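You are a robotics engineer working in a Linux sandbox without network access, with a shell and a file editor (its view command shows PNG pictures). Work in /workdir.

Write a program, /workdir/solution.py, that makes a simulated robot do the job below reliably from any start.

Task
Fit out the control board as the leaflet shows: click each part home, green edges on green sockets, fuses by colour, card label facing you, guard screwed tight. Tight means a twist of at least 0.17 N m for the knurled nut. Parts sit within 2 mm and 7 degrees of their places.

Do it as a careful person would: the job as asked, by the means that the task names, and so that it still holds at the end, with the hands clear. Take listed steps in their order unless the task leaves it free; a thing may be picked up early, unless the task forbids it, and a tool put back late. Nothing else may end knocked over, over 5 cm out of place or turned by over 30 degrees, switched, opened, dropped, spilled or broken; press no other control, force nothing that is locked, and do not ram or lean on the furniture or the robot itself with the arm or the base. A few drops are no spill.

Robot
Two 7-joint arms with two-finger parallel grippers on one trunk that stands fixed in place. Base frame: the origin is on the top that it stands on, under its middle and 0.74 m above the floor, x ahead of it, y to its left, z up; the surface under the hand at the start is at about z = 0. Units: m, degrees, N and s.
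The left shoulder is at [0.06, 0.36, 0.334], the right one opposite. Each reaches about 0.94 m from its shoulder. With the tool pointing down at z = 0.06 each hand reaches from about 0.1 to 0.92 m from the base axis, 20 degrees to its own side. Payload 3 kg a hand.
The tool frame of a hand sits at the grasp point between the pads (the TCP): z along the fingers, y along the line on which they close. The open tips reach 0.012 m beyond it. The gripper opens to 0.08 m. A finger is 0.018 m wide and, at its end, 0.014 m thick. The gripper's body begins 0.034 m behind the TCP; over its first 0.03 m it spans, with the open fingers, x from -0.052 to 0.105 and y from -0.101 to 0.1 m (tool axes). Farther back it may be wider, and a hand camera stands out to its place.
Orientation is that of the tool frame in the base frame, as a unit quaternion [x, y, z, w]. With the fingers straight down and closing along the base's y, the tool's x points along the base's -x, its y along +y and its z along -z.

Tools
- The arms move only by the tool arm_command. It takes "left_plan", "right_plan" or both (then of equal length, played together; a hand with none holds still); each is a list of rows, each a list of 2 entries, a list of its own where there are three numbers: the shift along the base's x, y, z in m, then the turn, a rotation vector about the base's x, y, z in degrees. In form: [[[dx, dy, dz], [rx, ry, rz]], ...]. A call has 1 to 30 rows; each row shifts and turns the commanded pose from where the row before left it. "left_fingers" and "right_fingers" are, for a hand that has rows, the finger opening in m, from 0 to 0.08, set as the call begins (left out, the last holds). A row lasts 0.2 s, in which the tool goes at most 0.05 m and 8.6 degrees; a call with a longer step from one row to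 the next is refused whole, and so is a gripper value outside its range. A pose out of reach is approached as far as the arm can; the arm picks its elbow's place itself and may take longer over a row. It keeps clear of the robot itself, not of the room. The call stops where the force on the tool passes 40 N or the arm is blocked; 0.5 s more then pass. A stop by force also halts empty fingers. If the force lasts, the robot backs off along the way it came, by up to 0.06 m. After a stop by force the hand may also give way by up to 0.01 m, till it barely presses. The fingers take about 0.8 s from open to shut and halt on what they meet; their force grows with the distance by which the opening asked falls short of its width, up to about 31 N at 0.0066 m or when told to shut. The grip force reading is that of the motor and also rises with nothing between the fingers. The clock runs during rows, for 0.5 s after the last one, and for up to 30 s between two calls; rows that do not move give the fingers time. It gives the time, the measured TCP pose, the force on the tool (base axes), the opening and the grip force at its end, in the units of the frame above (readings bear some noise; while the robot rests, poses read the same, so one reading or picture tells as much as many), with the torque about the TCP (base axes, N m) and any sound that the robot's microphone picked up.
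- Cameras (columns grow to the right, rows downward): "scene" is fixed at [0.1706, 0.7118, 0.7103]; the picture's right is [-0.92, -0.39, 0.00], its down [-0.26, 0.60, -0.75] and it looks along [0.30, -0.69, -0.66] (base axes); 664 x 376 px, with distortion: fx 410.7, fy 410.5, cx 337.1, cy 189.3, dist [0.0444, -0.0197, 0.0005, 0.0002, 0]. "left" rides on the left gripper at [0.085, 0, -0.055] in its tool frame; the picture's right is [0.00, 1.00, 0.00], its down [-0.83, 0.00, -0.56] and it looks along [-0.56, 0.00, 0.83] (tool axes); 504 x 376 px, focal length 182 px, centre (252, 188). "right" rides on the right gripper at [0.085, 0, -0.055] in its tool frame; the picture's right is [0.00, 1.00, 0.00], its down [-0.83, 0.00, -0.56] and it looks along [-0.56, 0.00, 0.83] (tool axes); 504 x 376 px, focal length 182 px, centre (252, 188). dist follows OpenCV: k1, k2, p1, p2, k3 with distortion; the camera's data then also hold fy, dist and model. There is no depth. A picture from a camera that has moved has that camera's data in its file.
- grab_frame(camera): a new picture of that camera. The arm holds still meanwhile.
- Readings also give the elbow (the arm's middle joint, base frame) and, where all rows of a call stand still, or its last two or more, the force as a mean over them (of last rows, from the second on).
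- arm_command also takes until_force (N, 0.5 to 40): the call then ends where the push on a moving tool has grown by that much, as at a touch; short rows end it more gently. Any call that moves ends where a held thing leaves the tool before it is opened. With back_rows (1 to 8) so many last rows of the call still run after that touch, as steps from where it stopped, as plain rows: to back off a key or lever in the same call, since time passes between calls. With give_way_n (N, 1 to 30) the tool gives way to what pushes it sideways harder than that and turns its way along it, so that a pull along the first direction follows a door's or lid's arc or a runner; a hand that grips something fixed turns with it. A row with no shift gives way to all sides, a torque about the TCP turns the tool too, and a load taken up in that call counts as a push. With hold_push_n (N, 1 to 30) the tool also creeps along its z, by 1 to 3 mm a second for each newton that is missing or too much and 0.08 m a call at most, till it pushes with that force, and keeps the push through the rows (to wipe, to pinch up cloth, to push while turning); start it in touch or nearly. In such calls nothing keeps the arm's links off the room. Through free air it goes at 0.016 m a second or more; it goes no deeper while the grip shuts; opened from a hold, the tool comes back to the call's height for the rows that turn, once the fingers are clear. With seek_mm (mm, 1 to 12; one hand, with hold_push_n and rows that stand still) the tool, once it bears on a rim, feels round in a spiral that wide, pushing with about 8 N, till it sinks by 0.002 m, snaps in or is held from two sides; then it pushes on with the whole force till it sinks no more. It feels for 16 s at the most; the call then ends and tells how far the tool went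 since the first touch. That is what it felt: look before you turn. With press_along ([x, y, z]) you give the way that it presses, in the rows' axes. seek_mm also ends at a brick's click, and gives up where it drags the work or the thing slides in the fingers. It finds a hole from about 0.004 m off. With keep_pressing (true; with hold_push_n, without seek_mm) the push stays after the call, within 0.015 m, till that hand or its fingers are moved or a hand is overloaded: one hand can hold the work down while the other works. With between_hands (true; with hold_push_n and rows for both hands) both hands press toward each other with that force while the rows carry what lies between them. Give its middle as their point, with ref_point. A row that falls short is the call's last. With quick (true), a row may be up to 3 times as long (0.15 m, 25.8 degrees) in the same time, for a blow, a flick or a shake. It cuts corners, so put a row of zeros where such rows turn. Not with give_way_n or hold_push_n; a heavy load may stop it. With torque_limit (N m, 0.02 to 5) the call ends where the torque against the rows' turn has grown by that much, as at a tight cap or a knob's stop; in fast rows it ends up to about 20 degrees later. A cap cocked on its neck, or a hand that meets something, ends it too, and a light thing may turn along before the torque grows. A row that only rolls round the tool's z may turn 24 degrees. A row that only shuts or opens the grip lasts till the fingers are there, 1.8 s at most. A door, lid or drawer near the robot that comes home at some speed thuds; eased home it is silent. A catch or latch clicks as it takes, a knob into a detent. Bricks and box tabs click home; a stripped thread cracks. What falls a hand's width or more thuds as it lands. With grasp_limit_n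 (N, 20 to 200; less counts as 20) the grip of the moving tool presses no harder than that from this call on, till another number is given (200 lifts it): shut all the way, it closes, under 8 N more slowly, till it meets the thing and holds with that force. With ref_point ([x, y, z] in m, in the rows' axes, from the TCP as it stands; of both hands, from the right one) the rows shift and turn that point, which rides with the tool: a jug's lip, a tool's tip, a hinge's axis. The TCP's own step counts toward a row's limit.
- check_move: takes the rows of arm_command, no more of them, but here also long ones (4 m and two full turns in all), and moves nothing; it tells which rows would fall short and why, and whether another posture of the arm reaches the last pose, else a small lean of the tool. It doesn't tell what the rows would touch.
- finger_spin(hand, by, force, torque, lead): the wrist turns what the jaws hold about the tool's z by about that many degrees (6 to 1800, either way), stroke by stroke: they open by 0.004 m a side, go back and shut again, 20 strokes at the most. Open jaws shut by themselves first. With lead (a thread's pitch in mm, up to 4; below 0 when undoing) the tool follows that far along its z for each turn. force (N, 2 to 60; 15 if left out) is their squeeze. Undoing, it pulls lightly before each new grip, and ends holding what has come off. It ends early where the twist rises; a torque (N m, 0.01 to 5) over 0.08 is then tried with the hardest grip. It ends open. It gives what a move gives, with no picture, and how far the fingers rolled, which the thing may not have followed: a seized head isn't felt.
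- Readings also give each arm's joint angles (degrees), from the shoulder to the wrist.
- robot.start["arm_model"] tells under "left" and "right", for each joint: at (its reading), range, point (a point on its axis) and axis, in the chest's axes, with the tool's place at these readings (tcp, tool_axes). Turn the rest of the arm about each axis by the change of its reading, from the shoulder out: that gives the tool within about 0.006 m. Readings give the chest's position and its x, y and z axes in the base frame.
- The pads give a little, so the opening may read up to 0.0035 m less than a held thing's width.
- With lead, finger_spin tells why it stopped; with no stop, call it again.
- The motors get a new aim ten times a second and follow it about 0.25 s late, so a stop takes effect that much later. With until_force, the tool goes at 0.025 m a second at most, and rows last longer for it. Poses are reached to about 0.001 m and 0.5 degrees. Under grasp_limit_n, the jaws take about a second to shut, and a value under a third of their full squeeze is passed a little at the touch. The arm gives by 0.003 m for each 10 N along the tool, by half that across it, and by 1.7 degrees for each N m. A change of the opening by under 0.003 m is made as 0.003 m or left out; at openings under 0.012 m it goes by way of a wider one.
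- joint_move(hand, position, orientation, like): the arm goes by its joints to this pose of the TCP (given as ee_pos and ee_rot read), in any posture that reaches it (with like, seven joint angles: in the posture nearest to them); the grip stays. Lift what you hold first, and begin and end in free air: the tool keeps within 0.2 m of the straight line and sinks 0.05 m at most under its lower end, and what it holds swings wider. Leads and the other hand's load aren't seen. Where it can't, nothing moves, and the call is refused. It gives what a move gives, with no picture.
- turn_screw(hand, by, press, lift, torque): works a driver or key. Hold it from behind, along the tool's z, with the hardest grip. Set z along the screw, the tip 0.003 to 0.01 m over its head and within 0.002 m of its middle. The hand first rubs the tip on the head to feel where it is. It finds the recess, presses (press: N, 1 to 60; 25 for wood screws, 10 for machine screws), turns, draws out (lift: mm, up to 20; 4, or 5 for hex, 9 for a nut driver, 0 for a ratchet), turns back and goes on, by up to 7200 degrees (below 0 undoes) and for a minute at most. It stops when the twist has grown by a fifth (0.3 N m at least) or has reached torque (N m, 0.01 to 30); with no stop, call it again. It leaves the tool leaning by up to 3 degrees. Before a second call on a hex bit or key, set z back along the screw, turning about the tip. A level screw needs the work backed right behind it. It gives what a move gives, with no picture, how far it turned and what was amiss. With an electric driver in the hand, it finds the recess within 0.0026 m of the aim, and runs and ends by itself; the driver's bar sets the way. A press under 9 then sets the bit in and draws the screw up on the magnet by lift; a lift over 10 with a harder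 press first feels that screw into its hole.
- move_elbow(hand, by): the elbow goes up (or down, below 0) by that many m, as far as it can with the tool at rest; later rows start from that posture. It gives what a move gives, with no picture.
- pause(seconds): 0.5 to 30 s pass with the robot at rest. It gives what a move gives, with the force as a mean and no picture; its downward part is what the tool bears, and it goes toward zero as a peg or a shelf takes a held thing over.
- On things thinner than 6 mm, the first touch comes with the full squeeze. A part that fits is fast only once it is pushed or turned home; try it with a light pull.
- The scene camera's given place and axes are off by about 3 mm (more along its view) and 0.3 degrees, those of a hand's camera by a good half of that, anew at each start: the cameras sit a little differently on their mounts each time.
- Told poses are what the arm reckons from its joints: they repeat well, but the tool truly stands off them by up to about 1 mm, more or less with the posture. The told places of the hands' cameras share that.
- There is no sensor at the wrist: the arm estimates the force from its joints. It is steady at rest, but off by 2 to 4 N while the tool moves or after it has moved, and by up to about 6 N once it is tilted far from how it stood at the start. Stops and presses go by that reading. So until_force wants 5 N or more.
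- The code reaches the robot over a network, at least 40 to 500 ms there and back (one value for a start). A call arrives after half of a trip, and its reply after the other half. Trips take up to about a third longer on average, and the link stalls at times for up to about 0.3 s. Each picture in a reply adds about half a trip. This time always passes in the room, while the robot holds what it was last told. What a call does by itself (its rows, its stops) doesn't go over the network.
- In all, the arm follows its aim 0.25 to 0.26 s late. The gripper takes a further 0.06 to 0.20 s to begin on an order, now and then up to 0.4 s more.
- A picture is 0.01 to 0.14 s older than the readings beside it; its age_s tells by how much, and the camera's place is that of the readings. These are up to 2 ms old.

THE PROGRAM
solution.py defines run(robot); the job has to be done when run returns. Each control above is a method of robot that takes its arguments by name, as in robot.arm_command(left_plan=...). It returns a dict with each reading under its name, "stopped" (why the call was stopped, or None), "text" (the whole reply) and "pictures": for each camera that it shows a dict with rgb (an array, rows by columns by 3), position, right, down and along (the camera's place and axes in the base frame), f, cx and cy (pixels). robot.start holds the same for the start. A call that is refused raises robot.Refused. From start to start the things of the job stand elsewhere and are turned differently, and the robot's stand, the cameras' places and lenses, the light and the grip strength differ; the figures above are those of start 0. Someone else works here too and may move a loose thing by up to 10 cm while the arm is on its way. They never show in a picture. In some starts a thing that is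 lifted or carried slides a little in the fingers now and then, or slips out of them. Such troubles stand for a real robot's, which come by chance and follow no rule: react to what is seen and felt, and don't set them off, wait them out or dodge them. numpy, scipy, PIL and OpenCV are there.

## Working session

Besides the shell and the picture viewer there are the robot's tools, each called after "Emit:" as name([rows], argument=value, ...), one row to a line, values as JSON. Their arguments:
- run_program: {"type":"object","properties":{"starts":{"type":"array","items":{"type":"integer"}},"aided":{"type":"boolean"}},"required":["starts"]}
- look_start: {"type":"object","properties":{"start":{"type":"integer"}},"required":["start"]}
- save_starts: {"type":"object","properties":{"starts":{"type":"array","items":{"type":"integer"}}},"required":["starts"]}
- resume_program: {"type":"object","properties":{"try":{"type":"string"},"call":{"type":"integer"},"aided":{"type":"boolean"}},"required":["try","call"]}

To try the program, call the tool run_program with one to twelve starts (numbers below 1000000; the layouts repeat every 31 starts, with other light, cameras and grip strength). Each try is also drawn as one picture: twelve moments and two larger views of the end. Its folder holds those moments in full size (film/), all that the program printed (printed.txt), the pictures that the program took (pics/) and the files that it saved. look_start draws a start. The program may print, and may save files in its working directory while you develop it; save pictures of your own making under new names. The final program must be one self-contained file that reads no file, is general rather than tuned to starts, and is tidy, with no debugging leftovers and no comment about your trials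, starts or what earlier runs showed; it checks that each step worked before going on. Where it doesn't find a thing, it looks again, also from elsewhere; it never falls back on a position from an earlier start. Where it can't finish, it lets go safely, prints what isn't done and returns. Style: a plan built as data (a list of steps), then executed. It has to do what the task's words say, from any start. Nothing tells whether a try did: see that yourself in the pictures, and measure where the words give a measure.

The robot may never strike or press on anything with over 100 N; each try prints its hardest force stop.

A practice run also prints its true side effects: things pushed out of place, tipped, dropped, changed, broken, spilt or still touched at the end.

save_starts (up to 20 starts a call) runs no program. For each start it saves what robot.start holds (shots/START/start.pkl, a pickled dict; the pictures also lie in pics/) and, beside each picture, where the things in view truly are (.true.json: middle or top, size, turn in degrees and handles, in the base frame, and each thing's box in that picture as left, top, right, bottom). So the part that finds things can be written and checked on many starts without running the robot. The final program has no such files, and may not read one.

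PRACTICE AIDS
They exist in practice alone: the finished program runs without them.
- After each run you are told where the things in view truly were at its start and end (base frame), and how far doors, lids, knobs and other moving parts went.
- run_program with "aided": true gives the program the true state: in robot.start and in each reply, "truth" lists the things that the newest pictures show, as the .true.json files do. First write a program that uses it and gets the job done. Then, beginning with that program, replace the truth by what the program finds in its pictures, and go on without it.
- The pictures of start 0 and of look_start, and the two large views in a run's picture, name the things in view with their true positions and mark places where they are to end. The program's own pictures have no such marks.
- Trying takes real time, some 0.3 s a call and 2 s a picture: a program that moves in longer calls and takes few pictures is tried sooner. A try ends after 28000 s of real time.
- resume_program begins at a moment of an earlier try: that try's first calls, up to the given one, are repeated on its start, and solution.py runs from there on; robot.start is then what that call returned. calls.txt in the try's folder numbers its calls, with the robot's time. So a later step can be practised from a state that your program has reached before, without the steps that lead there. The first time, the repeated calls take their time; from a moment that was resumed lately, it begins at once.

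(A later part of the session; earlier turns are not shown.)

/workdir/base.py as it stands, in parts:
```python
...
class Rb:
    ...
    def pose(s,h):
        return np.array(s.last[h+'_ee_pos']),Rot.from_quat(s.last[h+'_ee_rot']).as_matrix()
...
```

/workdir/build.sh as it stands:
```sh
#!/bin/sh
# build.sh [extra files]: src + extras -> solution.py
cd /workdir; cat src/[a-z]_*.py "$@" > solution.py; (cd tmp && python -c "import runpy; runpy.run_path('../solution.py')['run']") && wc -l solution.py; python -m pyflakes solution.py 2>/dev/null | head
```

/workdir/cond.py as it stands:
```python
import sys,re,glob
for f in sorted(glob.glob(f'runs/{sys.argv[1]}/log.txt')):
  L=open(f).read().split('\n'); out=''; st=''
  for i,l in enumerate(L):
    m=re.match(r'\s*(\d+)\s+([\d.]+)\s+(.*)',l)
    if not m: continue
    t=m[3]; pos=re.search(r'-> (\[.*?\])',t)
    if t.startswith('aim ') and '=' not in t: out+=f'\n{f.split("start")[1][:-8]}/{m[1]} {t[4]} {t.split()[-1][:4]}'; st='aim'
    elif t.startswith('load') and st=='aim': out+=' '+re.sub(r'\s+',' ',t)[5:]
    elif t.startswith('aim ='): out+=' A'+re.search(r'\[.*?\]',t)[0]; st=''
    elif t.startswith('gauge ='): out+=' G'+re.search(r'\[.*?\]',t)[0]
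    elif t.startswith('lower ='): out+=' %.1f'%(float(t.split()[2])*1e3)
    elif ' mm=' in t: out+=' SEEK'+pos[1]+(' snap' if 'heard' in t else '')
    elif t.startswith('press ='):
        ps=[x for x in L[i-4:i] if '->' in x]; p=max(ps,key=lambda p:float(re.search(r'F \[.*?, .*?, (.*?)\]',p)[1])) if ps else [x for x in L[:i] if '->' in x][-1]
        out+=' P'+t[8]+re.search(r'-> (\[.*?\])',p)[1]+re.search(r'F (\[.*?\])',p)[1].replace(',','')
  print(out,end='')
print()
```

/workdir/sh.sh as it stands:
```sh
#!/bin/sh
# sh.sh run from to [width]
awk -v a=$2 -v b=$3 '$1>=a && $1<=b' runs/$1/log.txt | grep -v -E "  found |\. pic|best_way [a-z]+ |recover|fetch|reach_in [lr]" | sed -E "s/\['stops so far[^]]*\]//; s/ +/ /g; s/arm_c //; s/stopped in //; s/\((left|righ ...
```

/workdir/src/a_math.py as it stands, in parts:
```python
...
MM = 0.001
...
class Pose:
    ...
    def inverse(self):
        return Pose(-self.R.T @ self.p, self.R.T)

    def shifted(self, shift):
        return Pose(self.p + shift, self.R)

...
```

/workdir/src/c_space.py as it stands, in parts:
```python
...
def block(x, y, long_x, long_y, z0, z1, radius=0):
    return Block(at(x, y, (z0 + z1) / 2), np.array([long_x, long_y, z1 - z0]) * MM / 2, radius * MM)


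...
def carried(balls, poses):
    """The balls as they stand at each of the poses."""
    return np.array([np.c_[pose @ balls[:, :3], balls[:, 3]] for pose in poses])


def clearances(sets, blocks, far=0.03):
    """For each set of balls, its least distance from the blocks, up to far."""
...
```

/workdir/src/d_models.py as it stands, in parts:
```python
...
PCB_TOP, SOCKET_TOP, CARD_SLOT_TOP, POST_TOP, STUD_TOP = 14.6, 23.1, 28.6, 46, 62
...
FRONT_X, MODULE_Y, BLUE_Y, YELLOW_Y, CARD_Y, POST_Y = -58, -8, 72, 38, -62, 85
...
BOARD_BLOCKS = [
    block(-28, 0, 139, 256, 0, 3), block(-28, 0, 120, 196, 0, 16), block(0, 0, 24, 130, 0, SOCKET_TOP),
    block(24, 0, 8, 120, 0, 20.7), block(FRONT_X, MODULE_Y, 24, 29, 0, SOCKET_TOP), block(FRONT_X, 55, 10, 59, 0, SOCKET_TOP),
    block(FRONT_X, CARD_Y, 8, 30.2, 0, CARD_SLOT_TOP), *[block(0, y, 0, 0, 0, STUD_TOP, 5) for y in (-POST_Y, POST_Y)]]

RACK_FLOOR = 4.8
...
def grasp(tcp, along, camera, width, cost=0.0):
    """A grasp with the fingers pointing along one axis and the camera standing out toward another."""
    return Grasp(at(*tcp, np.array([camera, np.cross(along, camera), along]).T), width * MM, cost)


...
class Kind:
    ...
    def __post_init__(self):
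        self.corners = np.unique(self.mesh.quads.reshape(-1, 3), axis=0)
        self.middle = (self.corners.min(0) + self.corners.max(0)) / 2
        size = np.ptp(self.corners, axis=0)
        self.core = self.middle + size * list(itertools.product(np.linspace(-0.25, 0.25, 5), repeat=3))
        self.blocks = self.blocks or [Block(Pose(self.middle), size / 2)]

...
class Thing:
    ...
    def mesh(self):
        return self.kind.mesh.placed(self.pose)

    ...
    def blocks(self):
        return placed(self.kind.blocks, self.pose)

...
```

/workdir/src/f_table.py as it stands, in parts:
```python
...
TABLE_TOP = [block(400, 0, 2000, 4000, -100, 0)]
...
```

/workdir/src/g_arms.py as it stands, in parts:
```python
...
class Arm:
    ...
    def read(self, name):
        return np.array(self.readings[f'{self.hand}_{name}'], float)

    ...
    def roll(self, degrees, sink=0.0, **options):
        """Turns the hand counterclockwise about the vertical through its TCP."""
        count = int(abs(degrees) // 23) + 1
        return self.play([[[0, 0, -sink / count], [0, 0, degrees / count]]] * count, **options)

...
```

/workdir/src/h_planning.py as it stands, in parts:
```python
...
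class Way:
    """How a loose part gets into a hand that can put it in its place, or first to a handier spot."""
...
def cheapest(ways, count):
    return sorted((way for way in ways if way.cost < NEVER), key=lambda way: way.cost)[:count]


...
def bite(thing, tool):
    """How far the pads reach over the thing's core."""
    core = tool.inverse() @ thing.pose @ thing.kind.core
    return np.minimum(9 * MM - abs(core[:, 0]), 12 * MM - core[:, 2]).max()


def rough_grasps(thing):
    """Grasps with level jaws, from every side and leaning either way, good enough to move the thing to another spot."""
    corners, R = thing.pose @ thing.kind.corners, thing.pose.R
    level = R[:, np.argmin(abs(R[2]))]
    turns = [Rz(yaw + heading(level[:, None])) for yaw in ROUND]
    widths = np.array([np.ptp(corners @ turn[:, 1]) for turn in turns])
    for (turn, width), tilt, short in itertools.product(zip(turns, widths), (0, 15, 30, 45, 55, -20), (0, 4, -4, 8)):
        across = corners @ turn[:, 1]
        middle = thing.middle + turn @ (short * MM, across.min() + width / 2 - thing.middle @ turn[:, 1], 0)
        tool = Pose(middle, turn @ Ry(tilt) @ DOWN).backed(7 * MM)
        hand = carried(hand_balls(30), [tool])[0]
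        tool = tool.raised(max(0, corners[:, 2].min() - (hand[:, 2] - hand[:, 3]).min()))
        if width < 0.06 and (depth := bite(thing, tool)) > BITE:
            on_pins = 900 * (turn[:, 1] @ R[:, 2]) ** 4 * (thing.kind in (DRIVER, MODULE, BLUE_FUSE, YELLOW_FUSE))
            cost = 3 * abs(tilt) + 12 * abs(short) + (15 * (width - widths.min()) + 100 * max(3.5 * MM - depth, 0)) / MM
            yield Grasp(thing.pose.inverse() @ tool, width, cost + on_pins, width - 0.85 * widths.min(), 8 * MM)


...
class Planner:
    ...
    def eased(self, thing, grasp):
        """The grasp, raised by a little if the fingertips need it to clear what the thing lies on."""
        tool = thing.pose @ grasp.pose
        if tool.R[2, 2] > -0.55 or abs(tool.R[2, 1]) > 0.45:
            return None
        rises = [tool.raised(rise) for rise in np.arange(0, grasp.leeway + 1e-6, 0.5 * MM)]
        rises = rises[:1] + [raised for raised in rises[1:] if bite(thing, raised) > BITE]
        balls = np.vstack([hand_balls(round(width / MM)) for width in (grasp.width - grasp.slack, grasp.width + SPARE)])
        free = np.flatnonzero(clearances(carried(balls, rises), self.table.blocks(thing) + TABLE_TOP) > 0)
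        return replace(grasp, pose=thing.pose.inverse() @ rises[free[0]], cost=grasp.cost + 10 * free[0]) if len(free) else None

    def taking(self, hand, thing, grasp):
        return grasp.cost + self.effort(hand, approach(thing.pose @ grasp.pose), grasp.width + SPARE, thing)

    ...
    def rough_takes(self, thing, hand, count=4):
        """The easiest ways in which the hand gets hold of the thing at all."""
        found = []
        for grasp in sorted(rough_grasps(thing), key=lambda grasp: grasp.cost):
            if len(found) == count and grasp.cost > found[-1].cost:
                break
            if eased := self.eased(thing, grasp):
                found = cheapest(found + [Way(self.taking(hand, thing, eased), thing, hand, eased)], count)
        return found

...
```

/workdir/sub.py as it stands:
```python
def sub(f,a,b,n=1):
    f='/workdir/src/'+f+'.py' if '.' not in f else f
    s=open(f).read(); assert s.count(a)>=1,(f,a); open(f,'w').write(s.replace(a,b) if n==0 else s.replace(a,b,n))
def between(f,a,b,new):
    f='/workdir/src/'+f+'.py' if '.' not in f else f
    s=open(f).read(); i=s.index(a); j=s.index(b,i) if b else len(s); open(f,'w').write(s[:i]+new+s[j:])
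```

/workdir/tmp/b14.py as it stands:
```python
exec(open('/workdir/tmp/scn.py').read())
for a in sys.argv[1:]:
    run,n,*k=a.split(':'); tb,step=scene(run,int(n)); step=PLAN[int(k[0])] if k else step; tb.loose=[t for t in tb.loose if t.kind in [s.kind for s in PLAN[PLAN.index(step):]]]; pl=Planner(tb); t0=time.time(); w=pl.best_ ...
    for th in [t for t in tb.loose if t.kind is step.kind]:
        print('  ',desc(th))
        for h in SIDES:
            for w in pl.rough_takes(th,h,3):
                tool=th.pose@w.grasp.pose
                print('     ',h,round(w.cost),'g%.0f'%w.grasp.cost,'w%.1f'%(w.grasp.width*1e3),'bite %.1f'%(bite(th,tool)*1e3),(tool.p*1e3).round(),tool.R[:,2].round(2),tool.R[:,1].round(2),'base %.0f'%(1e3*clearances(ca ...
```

```bash
cd /workdir && ./sh.sh 034_start213 390 433 170 | head -60
```

```text
390 . l 12 force=6 -> [408.8 -192.7 15.8]y57 l4,-3 F [-1.4, 0.6, 0.8] op 0.0297 0.1 
391 . l 4 force=6 -> [409.2 -192.9 13.1]y57 l4,-3 F [-1.4, -0.8, 0.1] op 0.0297 0.6 row 4 : TOUCH
391 reach_in = True
392 . l 1 fingers=0.0 -> [409.2 -192.9 13.1]y57 l4,-3 F [-1.3, -0.9, -0.5] op 0.0167 39.4 
392 take = True
393 . l 9 -> [405.5 -197.2 89.6]y57 l4,-3 F [0.3, 0.7, 0.7] op 0.0167 38.9 
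393 pass_on left Way(143 left blue fuse[411.8 -187.3 2.2]h146 up[0. 1. 0.05] s0.62 w17.5 meet [439.9 258.8 111.8]y-179 l-134,-1 aside None)
393 travel left [439.9 264.9 121.9]y-90 l-46,0
394 . l joint 0 -> [413.2 -98.8 82.4]y16 l-2,14 F [-1.3, -0.9, 0.0] op 0.0167 39.3 
395 . l joint 0 -> [390.5 -26.7 102.8]y-27 l-11,25 F [-0.2, -1.6, 1.2] op 0.0167 38.3 
396 . l joint 0 -> [358.4 32.7 134.0]y-73 l-21,30 F [0.2, -1.2, 0.5] op 0.0167 38.5 
397 . l joint 0 -> [320.8 91.5 154.6]y-120 l-28,30 F [0.5, -1.4, 0.7] op 0.0167 38.8 
398 . l joint 0 -> [439.9 263.8 122.0]y-90 l-46,1 F [1.9, -3.5, 0.9] op 0.0167 39.3 
400 inspect_load .
400 load [-0.4 0.0 -0.3] sw0.3 s0.78
400 TRUTH fuse [0.44, 0.252, 0.118] -1.0 46 err [-0.1 -1.3 1.1]
400 travel right [440.4 206.2 161.5]y-0 l46,1 0.0166 .
401 . r 1 fingers=0.0166 -> [239.7 -709.7 330.0]y-60 l0,-0 F [-1.0, -1.0, -0.7] op 0.017 0.1 
402 . r joint 0 -> [600.7 -358.4 294.4]y-21 l21,-17 F [-0.7, 1.2, 2.0] op 0.017 0.0 
403 . r joint 0 -> [441.1 155.1 209.6]y-1 l46,0 F [-0.6, -1.1, 2.8] op 0.017 0.0 
404 . r joint 0 -> [441.0 205.6 161.9]y-0 l46,1 F [1.1, -1.5, 4.5] op 0.017 0.1 
405 look_at_offer right left
406 look_at_offer = blue fuse[438.7 252.0 118.9]h-0 up[-0.01 0.72 0.69] s0.29
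406 TRUTH fuse [0.44, 0.252, 0.119] -1.0 46 err [-1.3 -0.0 -0.1]
407 . r 3 -> [438.3 226.7 142.1]y-1 l46,0 F [1.7, 0.2, 0.7] op 0.017 0.0 
408 . r 9 force=6 -> [438.4 240.1 131.1]y-1 l46,0 F [-2.6, 2.2, 4.0] op 0.017 0.0 
409 . r 1 fingers=0.0 -> [438.5 239.6 130.7]y-0 l46,0 F [-2.4, 1.0, 3.7] op 0.0041 38.9 
410 . l 1 fingers=0.0295 -> [440.1 264.4 122.0]y-90 l-46,0 F [2.3, -2.1, 0.3] op 0.0297 0.1 
411 . l 5 -> [439.9 307.6 163.9]y-90 l-46,0 F [-0.6, -2.4, -1.5] op 0.0297 0.0 
411 travel left [240.0 710.0 330.0]y60 l0,-0
412 . l joint 0 -> [445.1 414.9 240.6]y-41 l-28,1 F [0.1, -1.3, -0.7] op 0.0297 0.1 
413 . l joint 0 -> [407.4 544.5 328.3]y18 l-1,2 F [-0.4, -1.4, 0.6] op 0.0297 0.1 
414 . l joint 0 -> [241.4 709.4 329.4]y60 l0,0 F [-2.1, -2.2, 0.1] op 0.0297 0.0 
414 pass_on = right
414 click_home right blue fuse
414 gauge right blue fuse
414 aim right blue fuse
414 travel right [284.6 62.1 69.3]y90 l0,-0
415 . r joint 0 -> [356.8 177.1 100.4]y48 l23,7 F [-1.9, 0.0, 3.9] op 0.0041 39.0 
416 . r joint 0 -> [284.5 61.4 69.6]y90 l0,0 F [-2.0, 1.0, 0.9] op 0.0041 38.9 
418 inspect_load . .
418 load [-0.5 -0.1 1.1] sw0.7 s0.57
418 TRUTH fuse [0.286, 0.062, 0.052] 90.0 1 err [-1.4 0.1 0.0]
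418 aim = [283.3 60.2 43.0]y90 l1,0
418 lower right [283.6 60.2 43.0]y110 l1,0 blue fuse
419 . r 3 -> [284.0 60.8 54.6]y110 l1,0 F [-0.7, 1.2, 1.4] op 0.0041 38.9 
420 . r 8 force=6 -> [283.8 61.1 49.6]y110 l1,0 F [-1.0, 0.2, 2.9] op 0.0041 39.0 row 5 : TOUCH
421 . r 3 n=6 -> [283.8 61.1 49.5]y110 l1,0 F [-1.8, -1.2, 7.8] op 0.0041 39.2 
421 lower = 0.0065
421 gauge = [283.3 60.1 43.1]y90 l1,0
421 lower right [283.3 60.1 43.1]y90 l1,0 blue fuse
422 . r 1 -> [283.9 60.8 52.3]y110 l1,0 F [-1.1, -0.3, 1.9] op 0.0041 39.0 
423 . r 3 -> [283.0 60.1 54.9]y91 l1,0 F [-0.9, 0.2, 1.5] op 0.0041 38.8 
424 . r 8 force=6 -> [283.1 59.8 49.6]y90 l1,0 F [-0.6, 1.8, 2.1] op 0.0041 38.6 row 5 : TOUCH
425 . r 3 n=6 -> [283.1 59.8 49.6]y90 l1,0 F [-1.2, 0.6, 4.9] op 0.0041 38.5 
425 lower = 0.0065
426 . r 3 n=10 mm=1.2 -> [283.9 61.0 45.3]y91 l1,0 F [-2.0, 0.2, 9.4] op 0.0041 39.3 ['the right tool went since the first touch: [0.0008, 0.001, -0.0041]']
426 press right [283.3 60.1 43.1]y90 l1,0
427 . r 2 -> [284.1 61.1 45.2]y90 l1,0 F [-3.1, -0.9, 15.2] op 0.0041 38.9 
428 . r 2 -> [284.2 61.2 43.8]y90 l1,0 F [-3.4, -0.7, 18.0] op 0.0041 39.1 
```

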